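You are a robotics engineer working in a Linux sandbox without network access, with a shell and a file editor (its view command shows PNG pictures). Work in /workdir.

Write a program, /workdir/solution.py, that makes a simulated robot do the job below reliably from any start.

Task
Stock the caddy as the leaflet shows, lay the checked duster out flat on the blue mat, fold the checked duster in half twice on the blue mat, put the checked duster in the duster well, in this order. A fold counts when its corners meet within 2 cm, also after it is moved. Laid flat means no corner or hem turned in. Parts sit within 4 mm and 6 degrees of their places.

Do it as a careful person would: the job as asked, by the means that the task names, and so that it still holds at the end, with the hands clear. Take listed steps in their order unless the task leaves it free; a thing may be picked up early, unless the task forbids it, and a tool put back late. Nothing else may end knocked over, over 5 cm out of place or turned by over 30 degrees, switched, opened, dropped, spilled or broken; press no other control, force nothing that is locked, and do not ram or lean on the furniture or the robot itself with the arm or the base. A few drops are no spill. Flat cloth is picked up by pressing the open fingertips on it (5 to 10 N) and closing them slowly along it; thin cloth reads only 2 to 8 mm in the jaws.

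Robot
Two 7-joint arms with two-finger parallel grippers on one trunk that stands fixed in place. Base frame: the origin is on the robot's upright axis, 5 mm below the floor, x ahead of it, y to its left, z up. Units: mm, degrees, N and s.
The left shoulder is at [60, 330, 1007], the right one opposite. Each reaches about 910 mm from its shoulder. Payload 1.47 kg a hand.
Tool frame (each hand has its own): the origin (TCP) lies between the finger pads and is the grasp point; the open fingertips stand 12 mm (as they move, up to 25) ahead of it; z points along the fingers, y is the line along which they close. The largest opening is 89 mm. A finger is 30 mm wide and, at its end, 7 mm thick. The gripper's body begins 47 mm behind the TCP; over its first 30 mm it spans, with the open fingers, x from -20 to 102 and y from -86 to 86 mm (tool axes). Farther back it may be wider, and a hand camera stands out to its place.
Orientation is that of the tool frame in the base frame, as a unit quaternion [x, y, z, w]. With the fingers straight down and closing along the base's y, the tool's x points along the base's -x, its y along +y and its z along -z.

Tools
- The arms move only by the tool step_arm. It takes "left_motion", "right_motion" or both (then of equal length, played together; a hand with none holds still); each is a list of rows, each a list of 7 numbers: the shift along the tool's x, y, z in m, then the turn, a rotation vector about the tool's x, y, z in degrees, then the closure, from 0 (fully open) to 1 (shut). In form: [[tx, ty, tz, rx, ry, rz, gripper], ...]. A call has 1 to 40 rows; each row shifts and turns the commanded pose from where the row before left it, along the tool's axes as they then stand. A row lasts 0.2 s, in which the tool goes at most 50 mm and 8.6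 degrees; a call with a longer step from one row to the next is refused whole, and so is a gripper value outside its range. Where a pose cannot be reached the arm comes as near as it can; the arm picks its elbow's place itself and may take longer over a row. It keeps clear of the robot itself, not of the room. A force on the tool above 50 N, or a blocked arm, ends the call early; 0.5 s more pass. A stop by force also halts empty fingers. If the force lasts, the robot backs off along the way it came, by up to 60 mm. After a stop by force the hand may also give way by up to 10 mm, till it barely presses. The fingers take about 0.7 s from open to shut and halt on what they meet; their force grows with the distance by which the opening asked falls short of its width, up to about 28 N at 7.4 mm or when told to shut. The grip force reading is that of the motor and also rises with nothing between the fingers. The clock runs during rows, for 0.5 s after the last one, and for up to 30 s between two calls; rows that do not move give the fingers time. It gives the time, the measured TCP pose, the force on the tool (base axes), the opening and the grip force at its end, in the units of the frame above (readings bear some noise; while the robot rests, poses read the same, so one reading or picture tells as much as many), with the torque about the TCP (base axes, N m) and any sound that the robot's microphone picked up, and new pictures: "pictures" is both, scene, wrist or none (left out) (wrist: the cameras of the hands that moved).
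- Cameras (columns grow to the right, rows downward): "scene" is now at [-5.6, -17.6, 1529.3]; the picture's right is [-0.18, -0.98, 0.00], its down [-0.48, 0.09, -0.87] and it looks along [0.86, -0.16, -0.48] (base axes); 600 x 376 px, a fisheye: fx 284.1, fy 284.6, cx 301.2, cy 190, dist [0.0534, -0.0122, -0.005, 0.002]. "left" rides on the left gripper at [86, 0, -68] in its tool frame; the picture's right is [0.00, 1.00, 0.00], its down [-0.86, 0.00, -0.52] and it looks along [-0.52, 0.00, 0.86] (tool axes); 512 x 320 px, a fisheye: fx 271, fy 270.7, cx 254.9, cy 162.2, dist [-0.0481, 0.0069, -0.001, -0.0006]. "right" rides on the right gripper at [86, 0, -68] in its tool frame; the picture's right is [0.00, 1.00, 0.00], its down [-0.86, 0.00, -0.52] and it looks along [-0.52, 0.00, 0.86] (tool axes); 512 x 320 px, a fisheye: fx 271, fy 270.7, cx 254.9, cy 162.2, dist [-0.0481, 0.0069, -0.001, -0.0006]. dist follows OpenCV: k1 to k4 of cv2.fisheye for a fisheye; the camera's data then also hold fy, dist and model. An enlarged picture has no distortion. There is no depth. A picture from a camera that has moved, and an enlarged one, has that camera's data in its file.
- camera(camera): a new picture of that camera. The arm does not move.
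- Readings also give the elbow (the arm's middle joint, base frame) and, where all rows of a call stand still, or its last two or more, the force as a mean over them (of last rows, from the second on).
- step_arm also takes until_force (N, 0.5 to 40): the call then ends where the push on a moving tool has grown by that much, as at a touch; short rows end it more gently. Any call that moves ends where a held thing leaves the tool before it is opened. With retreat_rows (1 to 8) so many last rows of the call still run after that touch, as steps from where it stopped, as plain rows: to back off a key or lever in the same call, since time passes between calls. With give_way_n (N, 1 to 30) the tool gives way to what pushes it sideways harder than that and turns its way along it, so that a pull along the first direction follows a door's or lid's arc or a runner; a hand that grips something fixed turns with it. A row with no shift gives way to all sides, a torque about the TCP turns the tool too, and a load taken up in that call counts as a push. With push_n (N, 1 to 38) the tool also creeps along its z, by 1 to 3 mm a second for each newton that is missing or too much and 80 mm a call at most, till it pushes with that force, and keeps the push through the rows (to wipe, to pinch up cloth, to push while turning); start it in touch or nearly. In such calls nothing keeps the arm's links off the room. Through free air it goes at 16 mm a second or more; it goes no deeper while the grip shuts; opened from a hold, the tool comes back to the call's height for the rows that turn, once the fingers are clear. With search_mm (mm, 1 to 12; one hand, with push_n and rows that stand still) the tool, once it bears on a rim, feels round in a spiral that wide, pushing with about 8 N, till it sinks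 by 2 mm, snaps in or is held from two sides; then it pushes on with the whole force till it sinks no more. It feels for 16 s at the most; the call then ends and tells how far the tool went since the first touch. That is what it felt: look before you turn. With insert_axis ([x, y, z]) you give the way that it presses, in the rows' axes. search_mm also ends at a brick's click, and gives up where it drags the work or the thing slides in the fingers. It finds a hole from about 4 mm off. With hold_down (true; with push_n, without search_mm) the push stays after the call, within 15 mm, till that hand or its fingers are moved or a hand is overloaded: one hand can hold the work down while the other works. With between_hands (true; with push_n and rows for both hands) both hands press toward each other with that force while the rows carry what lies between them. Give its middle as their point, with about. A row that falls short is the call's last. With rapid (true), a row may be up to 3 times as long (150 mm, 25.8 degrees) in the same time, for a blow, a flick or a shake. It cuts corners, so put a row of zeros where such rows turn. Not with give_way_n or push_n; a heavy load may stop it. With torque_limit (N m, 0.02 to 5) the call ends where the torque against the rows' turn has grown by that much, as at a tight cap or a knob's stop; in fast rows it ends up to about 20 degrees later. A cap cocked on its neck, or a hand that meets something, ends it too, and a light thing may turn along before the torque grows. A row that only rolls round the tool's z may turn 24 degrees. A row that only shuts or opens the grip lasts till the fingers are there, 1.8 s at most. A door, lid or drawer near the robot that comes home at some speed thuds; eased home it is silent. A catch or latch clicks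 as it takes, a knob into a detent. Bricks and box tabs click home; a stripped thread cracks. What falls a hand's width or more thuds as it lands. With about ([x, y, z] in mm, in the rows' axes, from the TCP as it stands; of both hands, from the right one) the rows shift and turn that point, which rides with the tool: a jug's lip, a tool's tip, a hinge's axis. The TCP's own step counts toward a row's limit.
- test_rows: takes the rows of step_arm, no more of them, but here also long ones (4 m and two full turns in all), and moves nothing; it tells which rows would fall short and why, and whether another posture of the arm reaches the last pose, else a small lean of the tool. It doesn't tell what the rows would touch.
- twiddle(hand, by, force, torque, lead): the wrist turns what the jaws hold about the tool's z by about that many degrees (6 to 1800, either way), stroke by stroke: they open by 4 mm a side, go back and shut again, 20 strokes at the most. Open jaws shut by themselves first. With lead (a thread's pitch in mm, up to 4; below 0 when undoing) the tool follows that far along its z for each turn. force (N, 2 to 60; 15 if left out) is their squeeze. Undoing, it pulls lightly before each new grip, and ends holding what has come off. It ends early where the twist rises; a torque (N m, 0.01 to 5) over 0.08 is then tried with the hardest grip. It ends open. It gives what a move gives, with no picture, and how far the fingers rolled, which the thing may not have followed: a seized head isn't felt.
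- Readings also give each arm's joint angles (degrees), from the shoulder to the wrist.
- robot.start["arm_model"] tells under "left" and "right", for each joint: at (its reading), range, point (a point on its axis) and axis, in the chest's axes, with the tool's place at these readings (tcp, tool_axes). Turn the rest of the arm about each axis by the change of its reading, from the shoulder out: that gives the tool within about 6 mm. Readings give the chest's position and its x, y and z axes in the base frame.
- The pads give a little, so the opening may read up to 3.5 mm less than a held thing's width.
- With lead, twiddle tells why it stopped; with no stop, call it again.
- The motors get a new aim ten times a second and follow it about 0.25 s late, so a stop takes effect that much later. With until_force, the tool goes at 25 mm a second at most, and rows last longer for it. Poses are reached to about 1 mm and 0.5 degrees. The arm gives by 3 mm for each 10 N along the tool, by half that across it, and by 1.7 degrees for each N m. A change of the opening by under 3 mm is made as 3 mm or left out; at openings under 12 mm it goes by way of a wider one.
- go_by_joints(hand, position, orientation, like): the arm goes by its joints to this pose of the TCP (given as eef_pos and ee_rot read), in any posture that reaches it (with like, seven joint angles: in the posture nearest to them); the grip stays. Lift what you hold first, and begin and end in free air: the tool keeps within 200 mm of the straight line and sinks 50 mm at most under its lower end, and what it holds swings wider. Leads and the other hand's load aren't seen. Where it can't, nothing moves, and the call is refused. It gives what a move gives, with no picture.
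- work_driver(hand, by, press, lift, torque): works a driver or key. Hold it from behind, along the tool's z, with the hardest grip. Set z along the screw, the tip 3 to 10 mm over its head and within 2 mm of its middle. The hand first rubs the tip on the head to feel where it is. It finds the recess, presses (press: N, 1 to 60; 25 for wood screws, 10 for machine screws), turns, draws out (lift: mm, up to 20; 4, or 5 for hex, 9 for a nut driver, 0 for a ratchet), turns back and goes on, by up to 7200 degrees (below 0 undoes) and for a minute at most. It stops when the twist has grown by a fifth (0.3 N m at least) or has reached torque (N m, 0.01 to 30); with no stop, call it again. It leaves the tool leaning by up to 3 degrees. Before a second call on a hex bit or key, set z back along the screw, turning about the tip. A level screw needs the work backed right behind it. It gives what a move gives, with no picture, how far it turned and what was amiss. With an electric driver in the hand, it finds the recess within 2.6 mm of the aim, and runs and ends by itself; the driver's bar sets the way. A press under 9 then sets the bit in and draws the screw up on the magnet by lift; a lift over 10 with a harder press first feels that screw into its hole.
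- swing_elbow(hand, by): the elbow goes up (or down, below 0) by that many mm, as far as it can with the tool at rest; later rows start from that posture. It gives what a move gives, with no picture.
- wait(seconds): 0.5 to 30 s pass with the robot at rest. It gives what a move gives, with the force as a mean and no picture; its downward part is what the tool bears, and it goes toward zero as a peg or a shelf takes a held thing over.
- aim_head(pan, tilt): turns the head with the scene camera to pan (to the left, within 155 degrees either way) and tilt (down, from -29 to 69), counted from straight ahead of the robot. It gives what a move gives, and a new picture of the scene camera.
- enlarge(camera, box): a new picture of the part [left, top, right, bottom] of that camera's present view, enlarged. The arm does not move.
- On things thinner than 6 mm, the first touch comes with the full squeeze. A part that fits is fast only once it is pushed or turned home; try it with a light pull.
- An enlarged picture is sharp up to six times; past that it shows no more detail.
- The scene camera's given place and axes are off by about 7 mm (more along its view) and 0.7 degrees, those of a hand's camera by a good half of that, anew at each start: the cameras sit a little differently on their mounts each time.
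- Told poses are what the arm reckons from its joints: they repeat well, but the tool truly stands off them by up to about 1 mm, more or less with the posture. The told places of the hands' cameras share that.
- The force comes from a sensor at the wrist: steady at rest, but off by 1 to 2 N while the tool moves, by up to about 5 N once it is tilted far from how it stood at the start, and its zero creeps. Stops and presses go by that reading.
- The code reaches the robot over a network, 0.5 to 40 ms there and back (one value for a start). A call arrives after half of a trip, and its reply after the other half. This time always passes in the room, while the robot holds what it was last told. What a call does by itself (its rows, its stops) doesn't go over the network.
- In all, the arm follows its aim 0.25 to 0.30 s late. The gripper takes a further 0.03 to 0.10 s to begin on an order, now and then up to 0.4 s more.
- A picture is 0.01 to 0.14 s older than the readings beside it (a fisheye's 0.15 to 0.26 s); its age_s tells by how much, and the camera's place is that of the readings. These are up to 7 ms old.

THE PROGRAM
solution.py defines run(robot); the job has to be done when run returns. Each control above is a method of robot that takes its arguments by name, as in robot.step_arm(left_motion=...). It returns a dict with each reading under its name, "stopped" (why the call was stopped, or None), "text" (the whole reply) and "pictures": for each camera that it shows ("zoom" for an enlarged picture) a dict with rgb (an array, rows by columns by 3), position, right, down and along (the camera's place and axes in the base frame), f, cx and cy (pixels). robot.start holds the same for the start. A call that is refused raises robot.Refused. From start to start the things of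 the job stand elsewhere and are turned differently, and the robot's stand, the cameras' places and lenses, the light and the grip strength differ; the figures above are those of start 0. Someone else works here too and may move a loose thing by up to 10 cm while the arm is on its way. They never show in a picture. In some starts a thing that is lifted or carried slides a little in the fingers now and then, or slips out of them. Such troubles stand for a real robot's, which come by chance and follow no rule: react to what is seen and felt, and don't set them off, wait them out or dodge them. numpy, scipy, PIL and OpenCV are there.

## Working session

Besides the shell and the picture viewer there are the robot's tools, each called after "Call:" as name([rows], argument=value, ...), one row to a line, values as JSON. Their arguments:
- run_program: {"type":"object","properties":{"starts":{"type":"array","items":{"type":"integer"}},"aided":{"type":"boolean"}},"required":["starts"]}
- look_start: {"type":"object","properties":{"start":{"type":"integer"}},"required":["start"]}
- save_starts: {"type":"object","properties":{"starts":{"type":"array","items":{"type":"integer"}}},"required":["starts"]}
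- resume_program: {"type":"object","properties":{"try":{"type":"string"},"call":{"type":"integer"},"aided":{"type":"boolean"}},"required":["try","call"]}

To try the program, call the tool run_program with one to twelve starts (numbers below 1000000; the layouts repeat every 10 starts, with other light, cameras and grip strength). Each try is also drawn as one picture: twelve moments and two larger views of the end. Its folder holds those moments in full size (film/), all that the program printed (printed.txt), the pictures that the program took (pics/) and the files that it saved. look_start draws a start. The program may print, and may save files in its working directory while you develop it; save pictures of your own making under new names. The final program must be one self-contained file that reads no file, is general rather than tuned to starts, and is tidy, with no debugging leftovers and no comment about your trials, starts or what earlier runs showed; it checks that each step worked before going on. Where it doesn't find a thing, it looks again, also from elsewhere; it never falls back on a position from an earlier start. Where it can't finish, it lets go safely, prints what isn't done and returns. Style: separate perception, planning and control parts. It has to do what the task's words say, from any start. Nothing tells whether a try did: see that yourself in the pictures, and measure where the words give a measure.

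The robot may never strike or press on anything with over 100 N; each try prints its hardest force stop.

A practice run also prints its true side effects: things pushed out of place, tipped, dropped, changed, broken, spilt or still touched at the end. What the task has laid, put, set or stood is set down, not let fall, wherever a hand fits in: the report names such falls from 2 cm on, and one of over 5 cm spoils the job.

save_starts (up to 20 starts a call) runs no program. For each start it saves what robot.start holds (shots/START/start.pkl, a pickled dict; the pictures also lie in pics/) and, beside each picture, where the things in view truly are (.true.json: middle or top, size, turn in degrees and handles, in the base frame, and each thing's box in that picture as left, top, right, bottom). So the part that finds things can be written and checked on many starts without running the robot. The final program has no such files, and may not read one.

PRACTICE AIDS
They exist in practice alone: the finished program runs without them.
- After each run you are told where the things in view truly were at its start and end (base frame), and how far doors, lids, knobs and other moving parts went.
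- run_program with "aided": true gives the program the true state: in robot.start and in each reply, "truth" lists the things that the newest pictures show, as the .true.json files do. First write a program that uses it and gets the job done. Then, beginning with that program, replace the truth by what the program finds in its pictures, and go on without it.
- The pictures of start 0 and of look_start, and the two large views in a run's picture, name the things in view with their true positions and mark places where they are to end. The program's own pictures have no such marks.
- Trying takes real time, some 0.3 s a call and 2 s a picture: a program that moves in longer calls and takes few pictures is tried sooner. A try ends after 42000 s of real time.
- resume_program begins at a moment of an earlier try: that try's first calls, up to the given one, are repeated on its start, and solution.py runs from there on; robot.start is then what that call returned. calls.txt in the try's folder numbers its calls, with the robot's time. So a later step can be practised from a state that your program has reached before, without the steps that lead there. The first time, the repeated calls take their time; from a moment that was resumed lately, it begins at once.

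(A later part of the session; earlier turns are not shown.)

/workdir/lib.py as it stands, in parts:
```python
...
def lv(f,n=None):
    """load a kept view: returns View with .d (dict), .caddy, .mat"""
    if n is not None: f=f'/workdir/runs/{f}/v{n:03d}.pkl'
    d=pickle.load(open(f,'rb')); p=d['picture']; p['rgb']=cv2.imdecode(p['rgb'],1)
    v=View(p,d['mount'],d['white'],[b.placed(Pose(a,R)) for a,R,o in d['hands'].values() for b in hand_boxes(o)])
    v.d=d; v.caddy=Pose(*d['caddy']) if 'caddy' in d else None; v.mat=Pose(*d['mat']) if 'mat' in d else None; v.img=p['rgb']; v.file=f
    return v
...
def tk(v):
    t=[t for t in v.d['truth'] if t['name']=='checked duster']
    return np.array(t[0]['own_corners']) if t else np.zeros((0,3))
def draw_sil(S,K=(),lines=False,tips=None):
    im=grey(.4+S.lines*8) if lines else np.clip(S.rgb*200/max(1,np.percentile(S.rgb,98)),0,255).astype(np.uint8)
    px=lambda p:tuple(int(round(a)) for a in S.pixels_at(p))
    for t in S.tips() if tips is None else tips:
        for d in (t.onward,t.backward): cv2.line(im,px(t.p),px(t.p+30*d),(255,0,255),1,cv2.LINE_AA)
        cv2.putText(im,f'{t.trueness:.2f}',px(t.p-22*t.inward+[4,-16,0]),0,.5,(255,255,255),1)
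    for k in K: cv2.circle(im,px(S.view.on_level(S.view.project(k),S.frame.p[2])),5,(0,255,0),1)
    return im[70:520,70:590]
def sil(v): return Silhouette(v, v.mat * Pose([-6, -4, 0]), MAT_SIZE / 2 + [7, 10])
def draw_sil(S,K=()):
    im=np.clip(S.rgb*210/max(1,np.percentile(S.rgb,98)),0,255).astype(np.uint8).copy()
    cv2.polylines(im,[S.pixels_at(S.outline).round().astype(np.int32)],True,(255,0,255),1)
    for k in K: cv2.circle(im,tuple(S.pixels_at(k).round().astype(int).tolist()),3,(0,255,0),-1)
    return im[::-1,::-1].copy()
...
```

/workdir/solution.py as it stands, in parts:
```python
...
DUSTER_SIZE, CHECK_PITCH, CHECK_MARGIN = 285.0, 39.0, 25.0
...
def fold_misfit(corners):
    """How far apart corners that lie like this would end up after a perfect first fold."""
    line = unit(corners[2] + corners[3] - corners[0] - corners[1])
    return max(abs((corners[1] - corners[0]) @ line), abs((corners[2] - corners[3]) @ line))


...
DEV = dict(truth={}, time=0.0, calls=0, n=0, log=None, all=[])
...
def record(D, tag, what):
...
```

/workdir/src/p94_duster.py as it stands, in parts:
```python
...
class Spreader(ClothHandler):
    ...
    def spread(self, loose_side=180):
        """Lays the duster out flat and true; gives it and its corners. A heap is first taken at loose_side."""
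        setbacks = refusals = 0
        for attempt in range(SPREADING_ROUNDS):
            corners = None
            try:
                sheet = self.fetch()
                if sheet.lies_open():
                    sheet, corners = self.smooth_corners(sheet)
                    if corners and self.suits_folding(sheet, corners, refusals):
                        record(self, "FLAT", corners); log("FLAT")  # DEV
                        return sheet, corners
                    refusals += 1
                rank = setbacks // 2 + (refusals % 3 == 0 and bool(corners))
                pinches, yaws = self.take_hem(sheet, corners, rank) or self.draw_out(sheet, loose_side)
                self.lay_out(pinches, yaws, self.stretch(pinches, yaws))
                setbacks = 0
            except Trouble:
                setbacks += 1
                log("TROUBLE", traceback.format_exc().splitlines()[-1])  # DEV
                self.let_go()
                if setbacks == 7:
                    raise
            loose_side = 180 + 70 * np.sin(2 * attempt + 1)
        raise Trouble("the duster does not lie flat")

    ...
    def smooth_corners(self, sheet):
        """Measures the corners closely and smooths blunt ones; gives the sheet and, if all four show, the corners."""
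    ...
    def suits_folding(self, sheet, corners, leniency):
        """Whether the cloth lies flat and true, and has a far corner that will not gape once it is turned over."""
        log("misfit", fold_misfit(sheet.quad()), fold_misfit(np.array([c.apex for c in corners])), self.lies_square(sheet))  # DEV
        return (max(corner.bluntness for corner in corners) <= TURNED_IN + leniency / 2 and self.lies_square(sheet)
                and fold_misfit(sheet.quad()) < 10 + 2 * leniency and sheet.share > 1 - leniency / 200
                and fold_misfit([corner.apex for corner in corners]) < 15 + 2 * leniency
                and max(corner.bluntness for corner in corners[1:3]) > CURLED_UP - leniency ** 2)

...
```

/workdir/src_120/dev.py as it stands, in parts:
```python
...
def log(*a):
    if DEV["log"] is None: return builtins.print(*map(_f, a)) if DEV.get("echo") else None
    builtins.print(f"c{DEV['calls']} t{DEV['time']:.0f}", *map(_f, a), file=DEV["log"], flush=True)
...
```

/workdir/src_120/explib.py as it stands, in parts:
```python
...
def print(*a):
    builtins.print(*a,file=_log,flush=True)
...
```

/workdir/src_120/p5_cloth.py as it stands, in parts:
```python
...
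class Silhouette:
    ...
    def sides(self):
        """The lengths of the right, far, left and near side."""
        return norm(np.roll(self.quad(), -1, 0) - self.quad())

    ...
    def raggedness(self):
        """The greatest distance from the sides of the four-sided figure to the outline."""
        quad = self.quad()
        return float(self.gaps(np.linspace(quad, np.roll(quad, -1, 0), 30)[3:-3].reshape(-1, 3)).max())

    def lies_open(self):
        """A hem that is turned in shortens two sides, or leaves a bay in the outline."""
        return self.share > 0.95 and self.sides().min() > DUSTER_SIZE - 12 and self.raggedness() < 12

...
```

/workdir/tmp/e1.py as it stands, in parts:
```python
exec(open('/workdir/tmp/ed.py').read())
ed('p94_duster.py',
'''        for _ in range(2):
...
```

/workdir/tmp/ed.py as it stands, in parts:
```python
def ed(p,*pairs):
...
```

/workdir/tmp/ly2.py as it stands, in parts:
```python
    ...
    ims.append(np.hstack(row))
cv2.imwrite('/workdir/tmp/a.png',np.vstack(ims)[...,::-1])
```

```bash
cd /workdir && grep -A1 -E " down [0-9]" runs/120_start199/log.txt | grep LOOK | awk '{print $4}' | head -30 | tr '\n' ',' > tmp/ns.txt; cat tmp/ns.txt; echo; grep -E "width" runs/120_start199/log.txt | awk '{printf "%d ",$4}'; python3 - <<'E'
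from lib import *
ns=[int(x) for x in open('tmp/ns.txt').read().split(',') if x]
ims=[]
for n in ns[:28]:
    v=lv('120_start199',n); S=sil(v); im=draw_sil(S,tk(v)); im=cv2.resize(im,(250,198),interpolation=cv2.INTER_AREA); cv2.putText(im,str(n),(3,14),0,.5,(255,255,255),1); ims.append(im)
while len(ims)%6: ims.append(ims[0]*0)
cv2.imwrite('tmp/a.png',np.vstack([np.hstack(ims[i:i+6]) for i in range(0,len(ims),6)])[...,::-1])
E
```

```text
56,61,65,111,119,124,128,133,137,143,148,154,158,169,211,215,224,228,238,249,258,263,267,292,307,
236 263 267 275 258 212 243 245 240 237 230 269 270 224 261 259 255 240 261 256 235 217 154 233 217 265 233 274 
```

View /workdir/tmp/a.png

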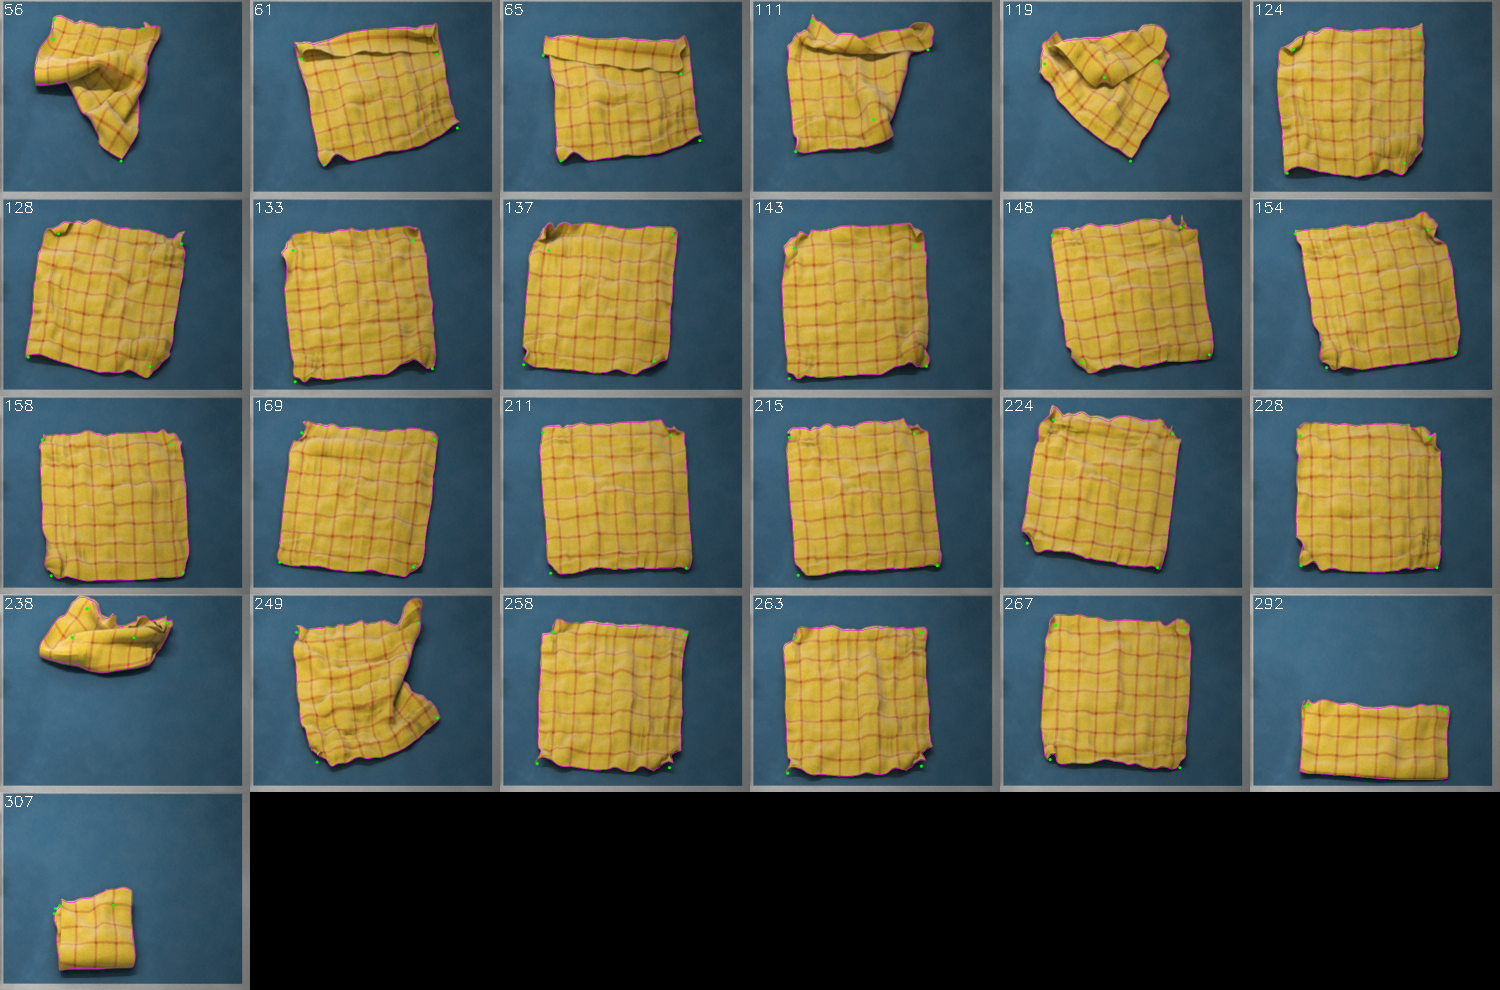

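```bash
cd /workdir && sed -n 75,200p src/p5_cloth.py; python3 - <<'E'
from lib import *
ns=[int(x) for x in open('tmp/ns.txt').read().split(',') if x]
for n in ns[:23]:
    v=lv('120_start199',n); S=sil(v); print(n,f"{S.share:.2f}",S.sides().round(),round(S.raggedness()),S.lies_open(),[round(c.bluntness) for c in S.corners])
E
```

```text
        weights = np.exp(-norm(grid / 78) ** 2)
        weights /= weights.sum()

        def standardised(values):
            values = values - (values @ weights)[..., None]
            return values / np.sqrt(values ** 2 @ weights + 1e-4)[..., None]

        ideal = standardised(np.exp(-(wrap(grid - CHECK_MARGIN, CHECK_PITCH) / 5.6) ** 2).max(1))
        grids = grid + np.array(list(itertools.product(range(-8, 9, 4), repeat=2)))[:, None]
        hems = [[toward(first + a), toward(second + b)] for a, b in itertools.product((-10, 0, 10), repeat=2)]
        seen = sample(self.checks, self.pixels_at(point + grids @ np.array(hems)[:, None]))
        return float((standardised(seen) * ideal @ weights).max())

    def tips(self, arm=22):
        """The places where the outline turns outward by more than 30 degrees."""
        ahead, behind = (unit(np.roll(self.outline, -k, 0) - self.outline) for k in (arm, -arm))
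        bend = np.degrees(np.arctan2(np.cross(-behind, ahead)[:, 2], np.sum(-behind * ahead, -1)))
        peaks = np.flatnonzero((bend > 30) & (bend == ndimage.maximum_filter1d(bend, 2 * arm, mode="wrap")))
        return [self.tip_at(index) for index in peaks]

    def extreme(self, way):
        return self.tip_at((self.outline @ way).argmax())

    def inner_points(self):
        """Points well within the outline, the innermost first."""
        depths = cv2.distanceTransform(self.mask, cv2.DIST_L2, 3)[::12, ::12]
        return self.points_at(12.0 * np.argwhere(depths > 12)[np.argsort(-depths[depths > 12]), ::-1])

    def refind(self, tip, reach):
        """The tip as this view shows it: the outline's outermost point near there, or None."""
        offset = self.outline - tip.p
        outward = -offset @ tip.inward - 0.3 * np.abs(offset @ np.cross(UP, tip.inward))
        best = np.where(norm(offset) < reach + 5, outward, -np.inf).argmax()
        if norm(offset[best]) >= reach:
            return None
        depths, asides = np.arange(5, 50, 2.0), np.arange(-90, 91)
        across = self.outline[best] + depths[:, None, None] * tip.inward + np.outer(asides, np.cross(UP, tip.inward))
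        cloth = sample(self.mask.astype(np.float32), self.pixels_at(across))
        widths = cloth.sum(1) + 1e-6
        return Tip(self.outline[best], tip.inward, float(np.median((widths / 2 - depths)[depths >= 25])),
                   float(np.mean((cloth @ asides / widths)[depths < 20])))

    def corners(self):
        """The corners of the four-sided figure that fits the outline: near right, far right, far left, near left."""
        points = self.frame.local(self.outline)[:, :2].astype(np.float32)
        quad = cv2.boxPoints(cv2.minAreaRect(points))
        quad = quad[::-1] if cv2.contourArea(quad, oriented=True) < 0 else quad
        for _ in range(3):
            lines = [fit_side(points, a, b) for a, b in zip(quad, np.roll(quad, -1, 0))]
            crossings = np.cross(np.roll(lines, 1, 0), lines)
            if np.abs(crossings[:, 2]).min() > 0.5:
                quad = crossings[:, :2] / crossings[:, 2:]
        quad = self.frame(np.insert(np.roll(quad, -quad.sum(1).argmin(), 0), 2, 0, axis=1))
        inward = unit(unit(np.roll(quad, 1, 0) - quad) + unit(np.roll(quad, -1, 0) - quad))
        return list(map(Tip, quad, inward))

    def quad(self):
        return np.array([corner.p for corner in self.corners])

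    def sides(self):
        """The lengths of the right, far, left and near side."""
        return norm(np.roll(self.quad(), -1, 0) - self.quad())

    def skew(self):
        """How far the near and the far side are turned against the frame."""
        return heading([-1, -1, 1, 1] @ self.quad()) - 90 - self.frame.yaw

    def gaps(self, points):
        """How far points lie from the outline."""
        return norm(np.asarray(points)[:, None] - self.outline[::2]).min(1)

    def raggedness(self):
        """The greatest distance from the sides of the four-sided figure to the outline."""
        quad = self.quad()
        return float(self.gaps(np.linspace(quad, np.roll(quad, -1, 0), 30)[3:-3].reshape(-1, 3)).max())

    def lies_open(self):
        """A hem that is turned in shortens two sides, or leaves a bay in the outline."""
        return self.share > 0.95 and self.sides().min() > DUSTER_SIZE - 12 and self.raggedness() < 12

    def has_layers(self, layers):
        """Whether the outline is that of the duster, neatly laid in so many layers."""
        return 0.9 < self.share * layers < 1.24 and self.raggedness() < 28

    def hem_likeness(self, a, b):
        """How well the stretch between two tips passes for a whole hem: from corner to corner along the checks."""
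        length, line = norm(b.p - a.p), np.linspace(a.p, b.p, 60)
        inward = unit(np.cross(UP, b.p - a.p))
        inward *= np.sign(inward @ (self.middle - a.p))
        weave = sample(self.weave, self.pixels_at(line[:, None] + np.arange(8, 50, 2)[:, None] * inward)).reshape(-1, 2)
        aligned = weave.sum(0) @ toward(4 * (heading(b.p - a.p) - self.frame.yaw))[:2] / (norm(weave).sum() + 1e-9)
        depths = (self.outline - a.p) @ inward
        jutting = np.ptp(self.outline[depths < 60] @ unit(b.p - a.p)) - length - depths.min()
        return (2 * (a.trueness + b.trueness) + 1.2 * aligned - jutting / 70
                + min(length, DUSTER_SIZE) / 150 - max(length - DUSTER_SIZE - 15, 0) / 16)


def even_loop(pixels):
    """A closed contour, smoothed and spaced by one pixel; it runs anticlockwise as seen from above."""
    smooth = ndimage.gaussian_filter1d(pixels, 1.5, axis=0, mode="wrap")
    if cv2.contourArea(smooth.astype(np.float32), oriented=True) > 0:
        smooth = smooth[::-1]
    closed = np.vstack([smooth, smooth[:1]])
    along = np.r_[0, np.cumsum(norm(np.diff(closed, axis=0)))]
    return np.stack([np.interp(np.arange(max(along[-1], 1)), along, values) for values in closed.T], -1)


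def fit_side(points, a, b):
    """The line (in homogeneous form) through the points along the middle of the stretch from a to b."""
    way = unit(b - a)
    along, across = (points - a) @ way / max(norm(b - a), 1), (points - a) @ [-way[1], way[0]]
    near = points[(np.abs(along - 0.5) < 0.36) & (np.abs(across) < 45)]
    dx, dy, x, y = cv2.fitLine(near, cv2.DIST_HUBER, 0, 0.01, 0.01).ravel() if len(near) > 10 else (*way, *a)
    return vec(-dy, dx, x * dy - y * dx)


def weave_directions(greenness, mask):
    """For each pixel a vector at four times the heading of the red lines there, as long as they are strong."""
    along_x, along_y = (ndimage.gaussian_filter(greenness, 1.5, order=order) for order in ((1, 0), (0, 1)))
    slope = along_x + 1j * along_y
    fourfold = slope ** 4 / (np.abs(slope) ** 2 + 1e-12) * cv2.erode(mask, np.ones((11, 11), np.uint8))
    return np.dstack([fourfold.real, fourfold.imag]).astype(np.float32)


def red_lines(greenness, mask):
56 0.49 [293. 191.  69. 308.] 32 False [0, 0, 0, 0]
61 0.82 [233. 282. 256. 279.] 13 False [0, 0, 0, 0]
65 0.80 [211. 278. 255. 286.] 14 False [0, 0, 0, 0]
111 0.66 [273. 288. 273. 288.] 73 False [0, 0, 0, 0]
119 0.56 [266. 296. 217. 137.] 21 False [0, 0, 0, 0]
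124 0.97 [296. 301. 272. 275.] 16 False [0, 0, 0, 0]
128 0.98 [290. 294. 281. 282.] 12 False [0, 0, 0, 0]
133 1.00 [278. 282. 301. 292.] 16 False [0, 0, 0, 0]
137 1.01 [291. 288. 289. 294.] 15 False [0, 0, 0, 0]
143 1.01 [293. 288. 293. 287.] 14 False [0, 0, 0, 0]
148 1.00 [288. 292. 282. 290.] 8 True [0, 0, 0, 0]
154 0.99 [282. 293. 288. 281.] 17 False [0, 0, 0, 0]
158 1.01 [291. 286. 292. 288.] 9 True [0, 0, 0, 0]
169 1.01 [292. 292. 279. 290.] 8 True [0, 0, 0, 0]
211 1.02 [296. 292. 286. 287.] 13 False [0, 0, 0, 0]
215 1.02 [296. 283. 286. 292.] 13 False [0, 0, 0, 0]
224 0.98 [302. 284. 265. 292.] 8 False [0, 0, 0, 0]
228 1.00 [290. 287. 293. 288.] 14 False [0, 0, 0, 0]
238 0.30 [121. 218. 124. 220.] 19 False [0, 0, 0, 0]
249 0.78 [252. 211. 283. 270.] 26 False [0, 0, 0, 0]
258 0.98 [285. 283. 289. 287.] 13 False [0, 0, 0, 0]
263 0.99 [281. 281. 300. 289.] 13 False [0, 0, 0, 0]
267 1.02 [281. 291. 296. 291.] 9 True [0, 0, 0, 0]
```

```bash
cd /workdir && cat > tmp/sm2.py <<'E'
import glob,re,sys,numpy as np
P=[];R=[]
for d in sorted(sum((glob.glob(f'/workdir/runs/{b}_start*') for b in '104,109,110,120'.split(',')),[])):
    prev=None; rounds=0; near=0; last=None; fresh=False
    for l in open(d+'/log.txt'):
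        if ' width ' in l: prev=None; rounds+=1; fresh=True
        m=re.search(r'LOOK (\d+) share (\S+) \[(.*?)\] rag (\d+)',l)
        if m and fresh:
            fresh=False
            if float(m[2])>.95 and min(map(int,m[3].split()))>273 and 12<=int(m[4])<20: near+=1
        if ' peek ' in l:
            b=list(map(int,re.findall(r'\] (-?\d+)\]',l)))
            if prev: P+=[(x,y) for x,y in zip(prev,b) if x>14]
            prev=b
        if ' FLAT' in l: R.append((d[-3:],rounds,near)); rounds=near=0; prev=None
print(sorted(P)); print(' '.join(f"{a}:{b}/{c}" for a,b,c in R))
E
python3 tmp/sm2.py
```

```text
[(15, 0), (15, 2), (15, 3), (15, 8), (15, 10), (15, 10), (15, 10), (15, 11), (15, 11), (15, 12), (15, 12), (15, 12), (15, 12), (15, 13), (15, 13), (15, 13), (15, 14), (15, 14), (15, 14), (15, 14), (15, 15), (15, 15), (15, 16), (16, 7), (16, 9), (16, 10), (16, 11), (16, 11), (16, 12), (16, 12), (16, 12), (16, 14), (16, 14), (16, 15), (16, 15), (16, 15), (16, 15), (16, 16), (16, 16), (16, 16), (16, 16), (16, 16), (16, 16), (16, 17), (16, 17), (16, 18), (16, 18), (17, 4), (17, 9), (17, 9), (17, 9), (17, 10), (17, 11), (17, 12), (17, 12), (17, 13), (17, 14), (17, 15), (17, 15), (17, 16), (17, 16), (17, 16), (17, 17), (17, 18), (18, -5), (18, 4), (18, 4), (18, 6), (18, 6), (18, 8), (18, 9), (18, 10), (18, 11), (18, 12), (18, 14), (18, 15), (18, 15), (18, 18), (18, 18), (18, 18), (18, 18), (18, 19), (18, 19), (19, 1), (19, 5), (19, 11), (19, 11), (19, 14), (19, 16), (19, 16), (19, 17), (19, 17), (19, 18), (19, 19), (19, 19), (20, 7), (20, 9), (20, 11), (20, 12), (20, 13), (20, 16), (20, 22), (21, 6), (21, 11), (21, 12), (21, 15), (21, 16), (21, 19), (21, 20), (22, 7), (22, 7), (22, 8), (22, 9), (22, 9), (22, 14), (22, 15), (22, 16), (22, 16), (22, 18), (22, 19), (23,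 4), (23, 5), (23, 5), (23, 6), (23, 11), (23, 15), (24, 9), (24, 11), (24, 15), (24, 24), (24, 50), (26, 12), (26, 16), (26, 19), (27, 8), (27, 10), (27, 12), (27, 17), (27, 17), (28, 14), (28, 18), (28, 24), (29, 18), (30, 21), (31, 11), (50, 52)]
110:3/0 111:5/0 112:5/0 113:7/2 114:6/0 115:3/0 116:8/0 117:2/0 118:10/3 119:5/0 122:4/0 124:2/0 130:2/0 132:5/0 133:4/0 134:3/0 135:3/0 136:3/0 137:12/3 138:9/1 139:10/2 141:4/0 143:9/0 150:5/0 151:8/3 152:2/0 153:3/0 154:11/0 155:13/2 156:4/0 157:3/0 158:5/0 159:2/0 161:13/1 163:3/0 163:1/0 184:4/0 186:7/1 190:3/0 190:7/0 191:6/1 192:3/0 193:13/2 194:9/0 194:18/1 195:6/0 196:6/0 197:2/0 198:5/0 199:28/12
```

```bash
cd /workdir && python3 - <<'E'
import sys; sys.path.insert(0,'tmp')
from ed import ed
ed('p5_cloth.py',('    def lies_open','    def has_layers'),'''    def lies_open(self, raggedness):
        """A hem that is turned in shortens two sides, or leaves a bay in the outline."""
        return self.share > 0.95 and self.sides().min() > DUSTER_SIZE - 12 and self.raggedness() < raggedness

''')
ed('p94_duster.py','setbacks = refusals = 0','setbacks = smoothings = refusals = 0',
('                if sheet.lies_open():','                pinches, yaws = self.take_hem'),'''                if sheet.lies_open(20):
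                    sheet, corners = self.smooth_corners(sheet)
                    smoothings += 1
                if corners and sheet.lies_open(13):
                    if self.suits_folding(sheet, corners, refusals):
                        record(self, "FLAT", corners); log("FLAT")  # DEV
                        return sheet, corners
                    refusals += 1
                rank = setbacks // 2 + (smoothings % 3 == 0 and bool(corners))
''')
E
grep -n "lies_open" src/p*.py; ./build.sh final && awk 'length>120' solution.py; python3 -m pyflakes solution.py 2>/dev/null; python3 - <<'E'
from lib import *
v=lv('120_start191',89); S=sil(v); print(S.lies_open(13), fold_misfit([c.apex for c in S.corners]))
E
./build.sh exp/f5.py; rm -rf src_122; cp -r src src_122
```

```text
src/p5_cloth.py:152:    def lies_open(self, raggedness):
src/p94_duster.py:182:                if sheet.lies_open(20):
src/p94_duster.py:185:                if corners and sheet.lies_open(13):
2723 solution.py
True 8.974200762448886
2873 solution.py
```

Call:
run_program(starts=[200,201,202,203,204,205,206,207,208,209,211,214], aided=true)

```text
start 200: the program ran to its end; ended at 957 s after 523 calls; force stops 0; side effects: none; picture: runs/122_start200/film.png
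truly, at the start (base frame, mm): chalk carton middle [568.0, 447.0, 799.0], turned -89.0 degrees; chalk carton middle [570.0, 359.0, 799.0], turned -89.0 degrees; chalk carton middle [572.0, 271.0, 799.0], turned -89.0 degrees; chalk carton middle [574.0, 183.0, 799.0], turned -89.0 degrees; board rubber middle [586.0, -2.0, 774.0], turned 9.0 degrees; chalk holder middle [730.0, 17.0, 808.0], turned -89.0 degrees; checked duster middle [722.0, -270.0, 763.0], its own corners [[716.0, -217.0, 746.0], [643.0, -245.0, 762.0], [757.0, -409.0, 746.0], [777.0, -230.0, 748.0]], 25% lying open; blue mat top [723.0, -257.0, 745.0], turned -89.0 degrees; duster well top [747.0, 172.0, 761.0], turned -89.0 degrees; caddy kit board middle [697.0, 242.0, 763.0], turned -89.0 degrees; blackboard caddy middle [745.0, 243.0, 774.0], turned -89.0 degrees
truly, at the end (base frame, mm): chalk carton middle [767.0, 387.0, 804.0], turned -89.0 degrees; chalk carton middle [663.0, 385.0, 804.0], turned -89.0 degrees; chalk carton middle [818.0, 388.0, 804.0], turned -89.0 degrees; chalk carton middle [715.0, 386.0, 804.0], turned -89.0 degrees; board rubber middle [789.0, 310.0, 779.0], turned 91.0 degrees; chalk holder middle [676.0, 308.0, 815.0], turned -59.0 degrees; checked duster middle [582.0, 391.0, 781.0], its own corners [[620.0, 431.0, 757.0], [620.0, 501.0, 763.0], [570.0, 430.0, 767.0], [531.0, 306.0, 757.0]], 28% lying open; blue mat top [723.0, -257.0, 745.0], turned -89.0 degrees; duster well top [747.0, 172.0, 761.0], turned -89.0 degrees
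Not done: laying the duster out flat, folding it twice, putting it in the well (the duster was not found).

start 201: the program ran to its end; ended at 870 s after 427 calls; force stops 0; side effects: none; picture: runs/122_start201/film.png
truly, at the start (base frame, mm): chalk carton middle [597.0, 462.0, 785.0], turned -95.0 degrees; chalk carton middle [589.0, 375.0, 785.0], turned -95.0 degrees; chalk carton middle [581.0, 287.0, 785.0], turned -95.0 degrees; chalk carton middle [573.0, 200.0, 785.0], turned -95.0 degrees; board rubber middle [565.0, 11.0, 761.0], turned 162.0 degrees; chalk holder middle [710.0, 16.0, 795.0], turned -95.0 degrees; checked duster middle [660.0, -279.0, 747.0], its own corners [[650.0, -219.0, 733.0], [578.0, -249.0, 738.0], [689.0, -395.0, 733.0], [711.0, -234.0, 734.0]], 30% lying open; blue mat top [672.0, -255.0, 732.0], turned -95.0 degrees; duster well top [744.0, 169.0, 748.0], turned -95.0 degrees; blackboard set leaflet middle [950.0, -276.0, 864.0], turned -104.0 degrees
truly, at the end (base frame, mm): chalk carton middle [789.0, 380.0, 790.0], turned -95.0 degrees; chalk carton middle [685.0, 390.0, 790.0], turned -95.0 degrees; chalk carton middle [841.0, 375.0, 790.0], turned -95.0 degrees; chalk carton middle [736.0, 385.0, 790.0], turned -95.0 degrees; board rubber middle [802.0, 301.0, 766.0], turned -96.0 degrees; chalk holder middle [689.0, 311.0, 802.0], turned -79.0 degrees; checked duster middle [748.0, 169.0, 752.0], its own corners [[826.0, 231.0, 749.0], [827.0, 223.0, 749.0], [822.0, 218.0, 749.0], [826.0, 229.0, 751.0]], 25% lying open; blue mat top [672.0, -255.0, 732.0], turned -95.0 degrees; duster well top [744.0, 169.0, 748.0], turned -95.0 degrees

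start 202: the program ran to its end; ended at 4737 s after 2352 calls; force stops 0; side effects: none; picture: runs/122_start202/film.png
truly, at the start (base frame, mm): chalk carton middle [508.0, 498.0, 799.0], turned -104.0 degrees; chalk carton middle [542.0, 382.0, 799.0], turned -88.0 degrees; chalk carton middle [544.0, 294.0, 799.0], turned -88.0 degrees; chalk carton middle [547.0, 206.0, 799.0], turned -88.0 degrees; board rubber middle [548.0, -2.0, 773.0], turned -35.0 degrees; chalk holder middle [704.0, 40.0, 809.0], turned -88.0 degrees; checked duster middle [769.0, -246.0, 761.0], its own corners [[739.0, -202.0, 747.0], [676.0, -229.0, 758.0], [813.0, -377.0, 747.0], [809.0, -207.0, 748.0]], 30% lying open; blue mat top [699.0, -234.0, 746.0], turned -88.0 degrees; duster well top [720.0, 196.0, 762.0], turned -88.0 degrees; caddy kit board middle [670.0, 265.0, 763.0], turned -88.0 degrees; blackboard caddy middle [718.0, 267.0, 774.0], turned -88.0 degrees
truly, at the end (base frame, mm): chalk carton middle [738.0, 410.0, 804.0], turned -89.0 degrees; chalk carton middle [635.0, 407.0, 804.0], turned -89.0 degrees; chalk carton middle [790.0, 411.0, 804.0], turned -89.0 degrees; chalk carton middle [687.0, 409.0, 804.0], turned -89.0 degrees; board rubber middle [762.0, 334.0, 780.0], turned -89.0 degrees; chalk holder middle [648.0, 331.0, 816.0], turned -60.0 degrees; checked duster middle [727.0, 198.0, 769.0], its own corners [[792.0, 266.0, 769.0], [784.0, 256.0, 763.0], [794.0, 261.0, 774.0], [792.0, 267.0, 771.0]], 25% lying open; blue mat top [699.0, -234.0, 746.0], turned -88.0 degrees; duster well top [720.0, 196.0, 762.0], turned -88.0 degrees

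start 203: the program ran to its end; ended at 3467 s after 1697 calls; force stops 0; side effects: none; picture: runs/122_start203/film.png
truly, at the start (base frame, mm): chalk carton middle [529.0, 475.0, 798.0], turned -88.0 degrees; chalk carton middle [532.0, 387.0, 798.0], turned -88.0 degrees; chalk carton middle [534.0, 299.0, 798.0], turned -88.0 degrees; chalk carton middle [537.0, 211.0, 798.0], turned -88.0 degrees; board rubber middle [542.0, 24.0, 774.0], turned 115.0 degrees; chalk holder middle [695.0, 46.0, 808.0], turned -88.0 degrees; checked duster middle [754.0, -223.0, 763.0], its own corners [[735.0, -167.0, 745.0], [668.0, -229.0, 761.0], [812.0, -297.0, 745.0], [815.0, -184.0, 745.0]], 24% lying open; blue mat top [691.0, -228.0, 745.0], turned -88.0 degrees; duster well top [711.0, 202.0, 761.0], turned -88.0 degrees
truly, at the end (base frame, mm): chalk carton middle [728.0, 416.0, 803.0], turned -88.0 degrees; chalk carton middle [625.0, 413.0, 803.0], turned -89.0 degrees; chalk carton middle [781.0, 417.0, 803.0], turned -88.0 degrees; chalk carton middle [676.0, 414.0, 803.0], turned -89.0 degrees; board rubber middle [751.0, 340.0, 779.0], turned 92.0 degrees; chalk holder middle [639.0, 337.0, 815.0], turned -58.0 degrees; checked duster middle [719.0, 201.0, 767.0], its own corners [[790.0, 279.0, 772.0], [767.0, 270.0, 781.0], [775.0, 270.0, 761.0], [760.0, 267.0, 769.0]], 26% lying open; blue mat top [691.0, -228.0, 745.0], turned -88.0 degrees; duster well top [711.0, 202.0, 761.0], turned -88.0 degrees

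start 204: the program ran to its end; ended at 509 s after 322 calls; force stops 0; side effects: chalk cloth on the floor; picture: runs/122_start204/film.png
truly, at the start (base frame, mm): chalk carton middle [520.0, 564.0, 801.0], turned 79.0 degrees; chalk carton middle [561.0, 451.0, 801.0], turned -90.0 degrees; chalk carton middle [553.0, 174.0, 801.0], turned 165.0 degrees; chalk carton middle [562.0, 275.0, 801.0], turned -90.0 degrees; board rubber middle [626.0, 75.0, 776.0], turned 177.0 degrees; chalk holder middle [716.0, 105.0, 810.0], turned -90.0 degrees; checked duster middle [763.0, -196.0, 764.0], its own corners [[747.0, -144.0, 748.0], [671.0, -176.0, 763.0], [808.0, -312.0, 748.0], [799.0, -149.0, 753.0]], 29% lying open; blue mat top [705.0, -169.0, 747.0], turned -90.0 degrees; duster well top [735.0, 260.0, 763.0], turned -90.0 degrees; caddy kit board middle [687.0, 331.0, 765.0], turned -90.0 degrees
truly, at the end (base frame, mm): chalk carton middle [758.0, 475.0, 806.0], turned 90.0 degrees; chalk carton middle [655.0, 475.0, 806.0], turned -89.0 degrees; chalk carton middle [810.0, 475.0, 806.0], turned -90.0 degrees; chalk carton middle [706.0, 474.0, 806.0], turned -90.0 degrees; board rubber middle [779.0, 399.0, 781.0], turned -90.0 degrees; chalk holder middle [667.0, 397.0, 817.0], turned -74.0 degrees; checked duster middle [660.0, -468.0, 19.0], its own corners [[763.0, -530.0, 35.0], [670.0, -617.0, 8.0], [504.0, -435.0, 46.0], [669.0, -295.0, 8.0]], 55% lying open; blue mat top [705.0, -169.0, 747.0], turned -90.0 degrees; duster well top [735.0, 261.0, 763.0], turned -90.0 degrees
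Not done: laying the duster out flat, folding it twice, putting it in the well (the duster was not found).

start 205: the program ran to its end; ended at 1168 s after 561 calls; force stops 0; side effects: none; picture: runs/122_start205/film.png
truly, at the start (base frame, mm): chalk carton middle [503.0, 570.0, 793.0], turned -85.0 degrees; chalk carton middle [510.0, 482.0, 793.0], turned -85.0 degrees; chalk carton middle [518.0, 395.0, 793.0], turned -85.0 degrees; chalk carton middle [525.0, 307.0, 793.0], turned -85.0 degrees; board rubber middle [534.0, 188.0, 768.0], turned 5.0 degrees; chalk holder middle [691.0, 150.0, 802.0], turned -85.0 degrees; checked duster middle [763.0, -131.0, 754.0], its own corners [[708.0, -100.0, 740.0], [682.0, -174.0, 755.0], [863.0, -171.0, 740.0], [773.0, -61.0, 740.0]], 29% lying open; blue mat top [700.0, -124.0, 739.0], turned -85.0 degrees; duster well top [698.0, 306.0, 755.0], turned -85.0 degrees; caddy kit board middle [645.0, 373.0, 757.0], turned -85.0 degrees; blackboard caddy middle [693.0, 377.0, 768.0], turned -85.0 degrees
truly, at the end (base frame, mm): chalk carton middle [706.0, 522.0, 798.0], turned -85.0 degrees; chalk carton middle [603.0, 512.0, 798.0], turned -85.0 degrees; chalk carton middle [758.0, 525.0, 798.0], turned -85.0 degrees; chalk carton middle [654.0, 517.0, 798.0], turned -86.0 degrees; board rubber middle [733.0, 446.0, 773.0], turned 95.0 degrees; chalk holder middle [620.0, 437.0, 809.0], turned -70.0 degrees; checked duster middle [704.0, 305.0, 759.0], its own corners [[760.0, 374.0, 766.0], [765.0, 382.0, 767.0], [760.0, 378.0, 758.0], [770.0, 375.0, 760.0]], 25% lying open; blue mat top [700.0, -124.0, 739.0], turned -85.0 degrees; duster well top [698.0, 306.0, 755.0],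 turned -85.0 degrees; blackboard caddy middle [693.0, 377.0, 768.0], turned -85.0 degrees; caddy kit board middle [645.0, 373.0, 757.0], turned -85.0 degrees

start 206: the program ran to its end; ended at 1127 s after 555 calls; force stops 0; side effects: none; picture: runs/122_start206/film.png
truly, at the start (base frame, mm): chalk carton middle [547.0, 401.0, 787.0], turned -88.0 degrees; chalk carton middle [550.0, 313.0, 787.0], turned -88.0 degrees; chalk carton middle [553.0, 225.0, 787.0], turned -88.0 degrees; chalk carton middle [556.0, 137.0, 787.0], turned -88.0 degrees; board rubber middle [547.0, 33.0, 762.0], turned -35.0 degrees; chalk holder middle [715.0, -28.0, 796.0], turned -88.0 degrees; checked duster middle [699.0, -289.0, 749.0], its own corners [[682.0, -230.0, 734.0], [615.0, -273.0, 743.0], [727.0, -416.0, 734.0], [758.0, -246.0, 736.0]], 30% lying open; blue mat top [711.0, -302.0, 733.0], turned -88.0 degrees; duster well top [730.0, 128.0, 749.0], turned -88.0 degrees
truly, at the end (base frame, mm): chalk carton middle [747.0, 344.0, 792.0], turned -88.0 degrees; chalk carton middle [643.0, 339.0, 792.0], turned -88.0 degrees; chalk carton middle [798.0, 345.0, 792.0], turned -88.0 degrees; chalk carton middle [695.0, 341.0, 792.0], turned -88.0 degrees; board rubber middle [769.0, 266.0, 767.0], turned -88.0 degrees; chalk holder middle [657.0, 263.0, 803.0], turned -75.0 degrees; checked duster middle [735.0, 126.0, 753.0], its own corners [[804.0, 195.0, 755.0], [799.0, 190.0, 759.0], [805.0, 185.0, 750.0], [789.0, 186.0, 752.0]], 25% lying open; blue mat top [711.0, -302.0, 733.0], turned -88.0 degrees; duster well top [730.0, 128.0, 749.0], turned -88.0 degrees

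start 207: the program ran to its end; ended at 1193 s after 591 calls; force stops 0; side effects: none; picture: runs/122_start207/film.png
truly, at the start (base frame, mm): chalk carton middle [525.0, 593.0, 785.0], turned -86.0 degrees; chalk carton middle [531.0, 505.0, 785.0], turned -86.0 degrees; chalk carton middle [538.0, 418.0, 785.0], turned -86.0 degrees; chalk carton middle [557.0, 206.0, 785.0], turned 16.0 degrees; board rubber middle [623.0, 126.0, 758.0], turned 132.0 degrees; chalk holder middle [710.0, 172.0, 795.0], turned -86.0 degrees; checked duster middle [705.0, -111.0, 749.0], its own corners [[679.0, -59.0, 733.0], [618.0, -80.0, 740.0], [744.0, -180.0, 733.0], [738.0, -51.0, 739.0]], 26% lying open; blue mat top [719.0, -102.0, 732.0], turned -86.0 degrees; duster well top [719.0, 328.0, 748.0], turned -86.0 degrees; caddy kit board middle [665.0, 395.0, 749.0], turned -86.0 degrees
truly, at the end (base frame, mm): chalk carton middle [726.0, 544.0, 790.0], turned -86.0 degrees; chalk carton middle [622.0, 536.0, 790.0], turned -85.0 degrees; chalk carton middle [778.0, 548.0, 790.0], turned -85.0 degrees; chalk carton middle [675.0, 540.0, 790.0], turned 94.0 degrees; board rubber middle [753.0, 468.0, 766.0], turned -86.0 degrees; chalk holder middle [640.0, 460.0, 802.0], turned -55.0 degrees; checked duster middle [724.0, 335.0, 754.0], its own corners [[785.0, 409.0, 751.0], [790.0, 402.0, 753.0], [793.0, 400.0, 752.0], [785.0, 406.0, 753.0]], 25% lying open; blue mat top [719.0, -102.0, 732.0], turned -86.0 degrees; duster well top [719.0, 328.0, 748.0], turned -86.0 degrees; blackboard caddy middle [713.0, 399.0, 760.0], turned -86.0 degrees; caddy kit board middle [665.0, 395.0, 749.0], turned -86.0 degrees

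start 208: the program ran to its end; ended at 1409 s after 691 calls; force stops 0; side effects: none; picture: runs/122_start208/film.png
truly, at the start (base frame, mm): chalk carton middle [549.0, 411.0, 797.0], turned -90.0 degrees; chalk carton middle [549.0, 323.0, 797.0], turned -90.0 degrees; chalk carton middle [548.0, 235.0, 797.0], turned -90.0 degrees; chalk carton middle [617.0, -106.0, 756.0], turned -18.0 degrees; board rubber middle [535.0, 66.0, 773.0], turned -162.0 degrees; chalk holder middle [699.0, -24.0, 807.0], turned -90.0 degrees; checked duster middle [716.0, -341.0, 760.0], its own corners [[682.0, -305.0, 744.0], [632.0, -352.0, 758.0], [804.0, -436.0, 744.0], [738.0, -284.0, 747.0]], 26% lying open; blue mat top [684.0, -298.0, 744.0], turned -90.0 degrees; duster well top [720.0, 131.0, 760.0], turned -90.0 degrees; caddy kit board middle [673.0, 202.0, 761.0], turned -90.0 degrees; blackboard caddy middle [721.0, 202.0, 772.0], turned -90.0 degrees
truly, at the end (base frame, mm): chalk carton middle [746.0, 346.0, 802.0], turned -90.0 degrees; chalk carton middle [642.0, 346.0, 802.0], turned -90.0 degrees; chalk carton middle [797.0, 345.0, 802.0], turned -90.0 degrees; chalk carton middle [694.0, 346.0, 802.0], turned -90.0 degrees; board rubber middle [766.0, 267.0, 778.0], turned -90.0 degrees; chalk holder middle [654.0, 268.0, 814.0], turned -62.0 degrees; checked duster middle [731.0, 127.0, 765.0], its own corners [[791.0, 195.0, 767.0], [790.0, 198.0, 760.0], [800.0, 190.0, 764.0], [804.0, 190.0, 764.0]], 27% lying open; blue mat top [684.0, -298.0, 744.0], turned -90.0 degrees; duster well top [720.0, 131.0, 760.0], turned -90.0 degrees

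start 209: the program ran to its end; ended at 1277 s after 565 calls; force stops 0; side effects: none; picture: runs/122_start209/film.png
truly, at the start (base frame, mm): chalk carton middle [486.0, 726.0, 747.0], turned 35.0 degrees; chalk carton middle [528.0, 544.0, 789.0], turned -86.0 degrees; chalk carton middle [535.0, 456.0, 789.0], turned -86.0 degrees; chalk carton middle [541.0, 368.0, 789.0], turned -86.0 degrees; board rubber middle [581.0, 165.0, 762.0], turned 116.0 degrees; chalk holder middle [707.0, 210.0, 798.0], turned -86.0 degrees; checked duster middle [790.0, -103.0, 752.0], its own corners [[773.0, -45.0, 736.0], [697.0, -81.0, 742.0], [850.0, -187.0, 736.0], [838.0, -42.0, 736.0]], 30% lying open; blue mat top [714.0, -64.0, 735.0], turned -86.0 degrees; duster well top [715.0, 366.0, 751.0], turned -86.0 degrees; caddy kit board middle [662.0, 433.0, 753.0], turned -86.0 degrees; blackboard caddy middle [710.0, 437.0, 764.0], turned -86.0 degrees
truly, at the end (base frame, mm): chalk carton middle [722.0, 581.0, 794.0], turned -86.0 degrees; chalk carton middle [620.0, 573.0, 794.0], turned -86.0 degrees; chalk carton middle [775.0, 585.0, 794.0], turned -85.0 degrees; chalk carton middle [670.0, 577.0, 794.0], turned -86.0 degrees; board rubber middle [750.0, 506.0, 769.0], turned 94.0 degrees; chalk holder middle [637.0, 497.0, 805.0], turned -6.0 degrees; checked duster middle [718.0, 364.0, 756.0], its own corners [[790.0, 425.0, 754.0], [789.0, 436.0, 755.0], [784.0, 430.0, 758.0], [790.0, 429.0, 752.0]], 25% lying open; blue mat top [714.0, -64.0, 735.0], turned -86.0 degrees; duster well top [715.0, 365.0, 751.0], turned -86.0 degrees; caddy kit board middle [662.0, 433.0, 753.0], turned -86.0 degrees; blackboard caddy middle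 [710.0, 436.0, 764.0], turned -86.0 degrees

start 211: the program ran to its end; ended at 1051 s after 511 calls; force stops 0; side effects: none; picture: runs/122_start211/film.png
truly, at the start (base frame, mm): chalk carton middle [597.0, 462.0, 785.0], turned -95.0 degrees; chalk carton middle [589.0, 375.0, 785.0], turned -95.0 degrees; chalk carton middle [581.0, 287.0, 785.0], turned -95.0 degrees; chalk carton middle [573.0, 200.0, 785.0], turned -95.0 degrees; board rubber middle [565.0, 11.0, 761.0], turned 162.0 degrees; chalk holder middle [710.0, 16.0, 795.0], turned -95.0 degrees; checked duster middle [660.0, -279.0, 747.0], its own corners [[650.0, -219.0, 733.0], [578.0, -249.0, 738.0], [689.0, -395.0, 733.0], [711.0, -234.0, 734.0]], 30% lying open; blue mat top [672.0, -255.0, 732.0], turned -95.0 degrees; duster well top [744.0, 169.0, 748.0], turned -95.0 degrees; caddy kit board middle [703.0, 244.0, 749.0], turned -95.0 degrees; blackboard caddy middle [750.0, 240.0, 760.0], turned -95.0 degrees
truly, at the end (base frame, mm): chalk carton middle [787.0, 380.0, 790.0], turned -95.0 degrees; chalk carton middle [684.0, 389.0, 790.0], turned -95.0 degrees; chalk carton middle [839.0, 375.0, 790.0], turned -96.0 degrees; chalk carton middle [736.0, 384.0, 790.0], turned -95.0 degrees; board rubber middle [801.0, 302.0, 766.0], turned -96.0 degrees; chalk holder middle [689.0, 311.0, 802.0], turned -79.0 degrees; checked duster middle [750.0, 166.0, 751.0], its own corners [[824.0, 223.0, 751.0], [821.0, 227.0, 749.0], [832.0, 206.0, 755.0], [825.0, 224.0, 749.0]], 26% lying open; blue mat top [672.0, -255.0, 732.0], turned -95.0 degrees; duster well top [744.0, 169.0, 748.0], turned -95.0 degrees

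start 214: the program ran to its end; ended at 1236 s after 605 calls; force stops 0; side effects: none; picture: runs/122_start214/film.png
truly, at the start (base frame, mm): chalk carton middle [520.0, 564.0, 801.0], turned 79.0 degrees; chalk carton middle [561.0, 451.0, 801.0], turned -90.0 degrees; chalk carton middle [553.0, 174.0, 801.0], turned 165.0 degrees; chalk carton middle [562.0, 275.0, 801.0], turned -90.0 degrees; board rubber middle [626.0, 75.0, 776.0], turned 177.0 degrees; chalk holder middle [716.0, 105.0, 810.0], turned -90.0 degrees; checked duster middle [763.0, -196.0, 764.0], its own corners [[747.0, -144.0, 748.0], [671.0, -176.0, 763.0], [808.0, -312.0, 748.0], [799.0, -149.0, 753.0]], 29% lying open; blue mat top [705.0, -169.0, 747.0], turned -90.0 degrees; duster well top [735.0, 260.0, 763.0], turned -90.0 degrees; caddy kit board middle [687.0, 331.0, 765.0], turned -90.0 degrees
truly, at the end (base frame, mm): chalk carton middle [759.0, 475.0, 806.0], turned 90.0 degrees; chalk carton middle [655.0, 475.0, 806.0], turned -90.0 degrees; chalk carton middle [810.0, 475.0, 806.0], turned -90.0 degrees; chalk carton middle [707.0, 475.0, 806.0], turned -90.0 degrees; board rubber middle [780.0, 398.0, 781.0], turned -90.0 degrees; chalk holder middle [667.0, 397.0, 817.0], turned -76.0 degrees; checked duster middle [736.0, 256.0, 769.0], its own corners [[801.0, 325.0, 774.0], [790.0, 310.0, 764.0], [801.0, 323.0, 770.0], [800.0, 329.0, 767.0]], 24% lying open; blue mat top [705.0, -169.0, 747.0], turned -90.0 degrees; duster well top [736.0, 260.0, 763.0], turned -90.0 degrees
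```

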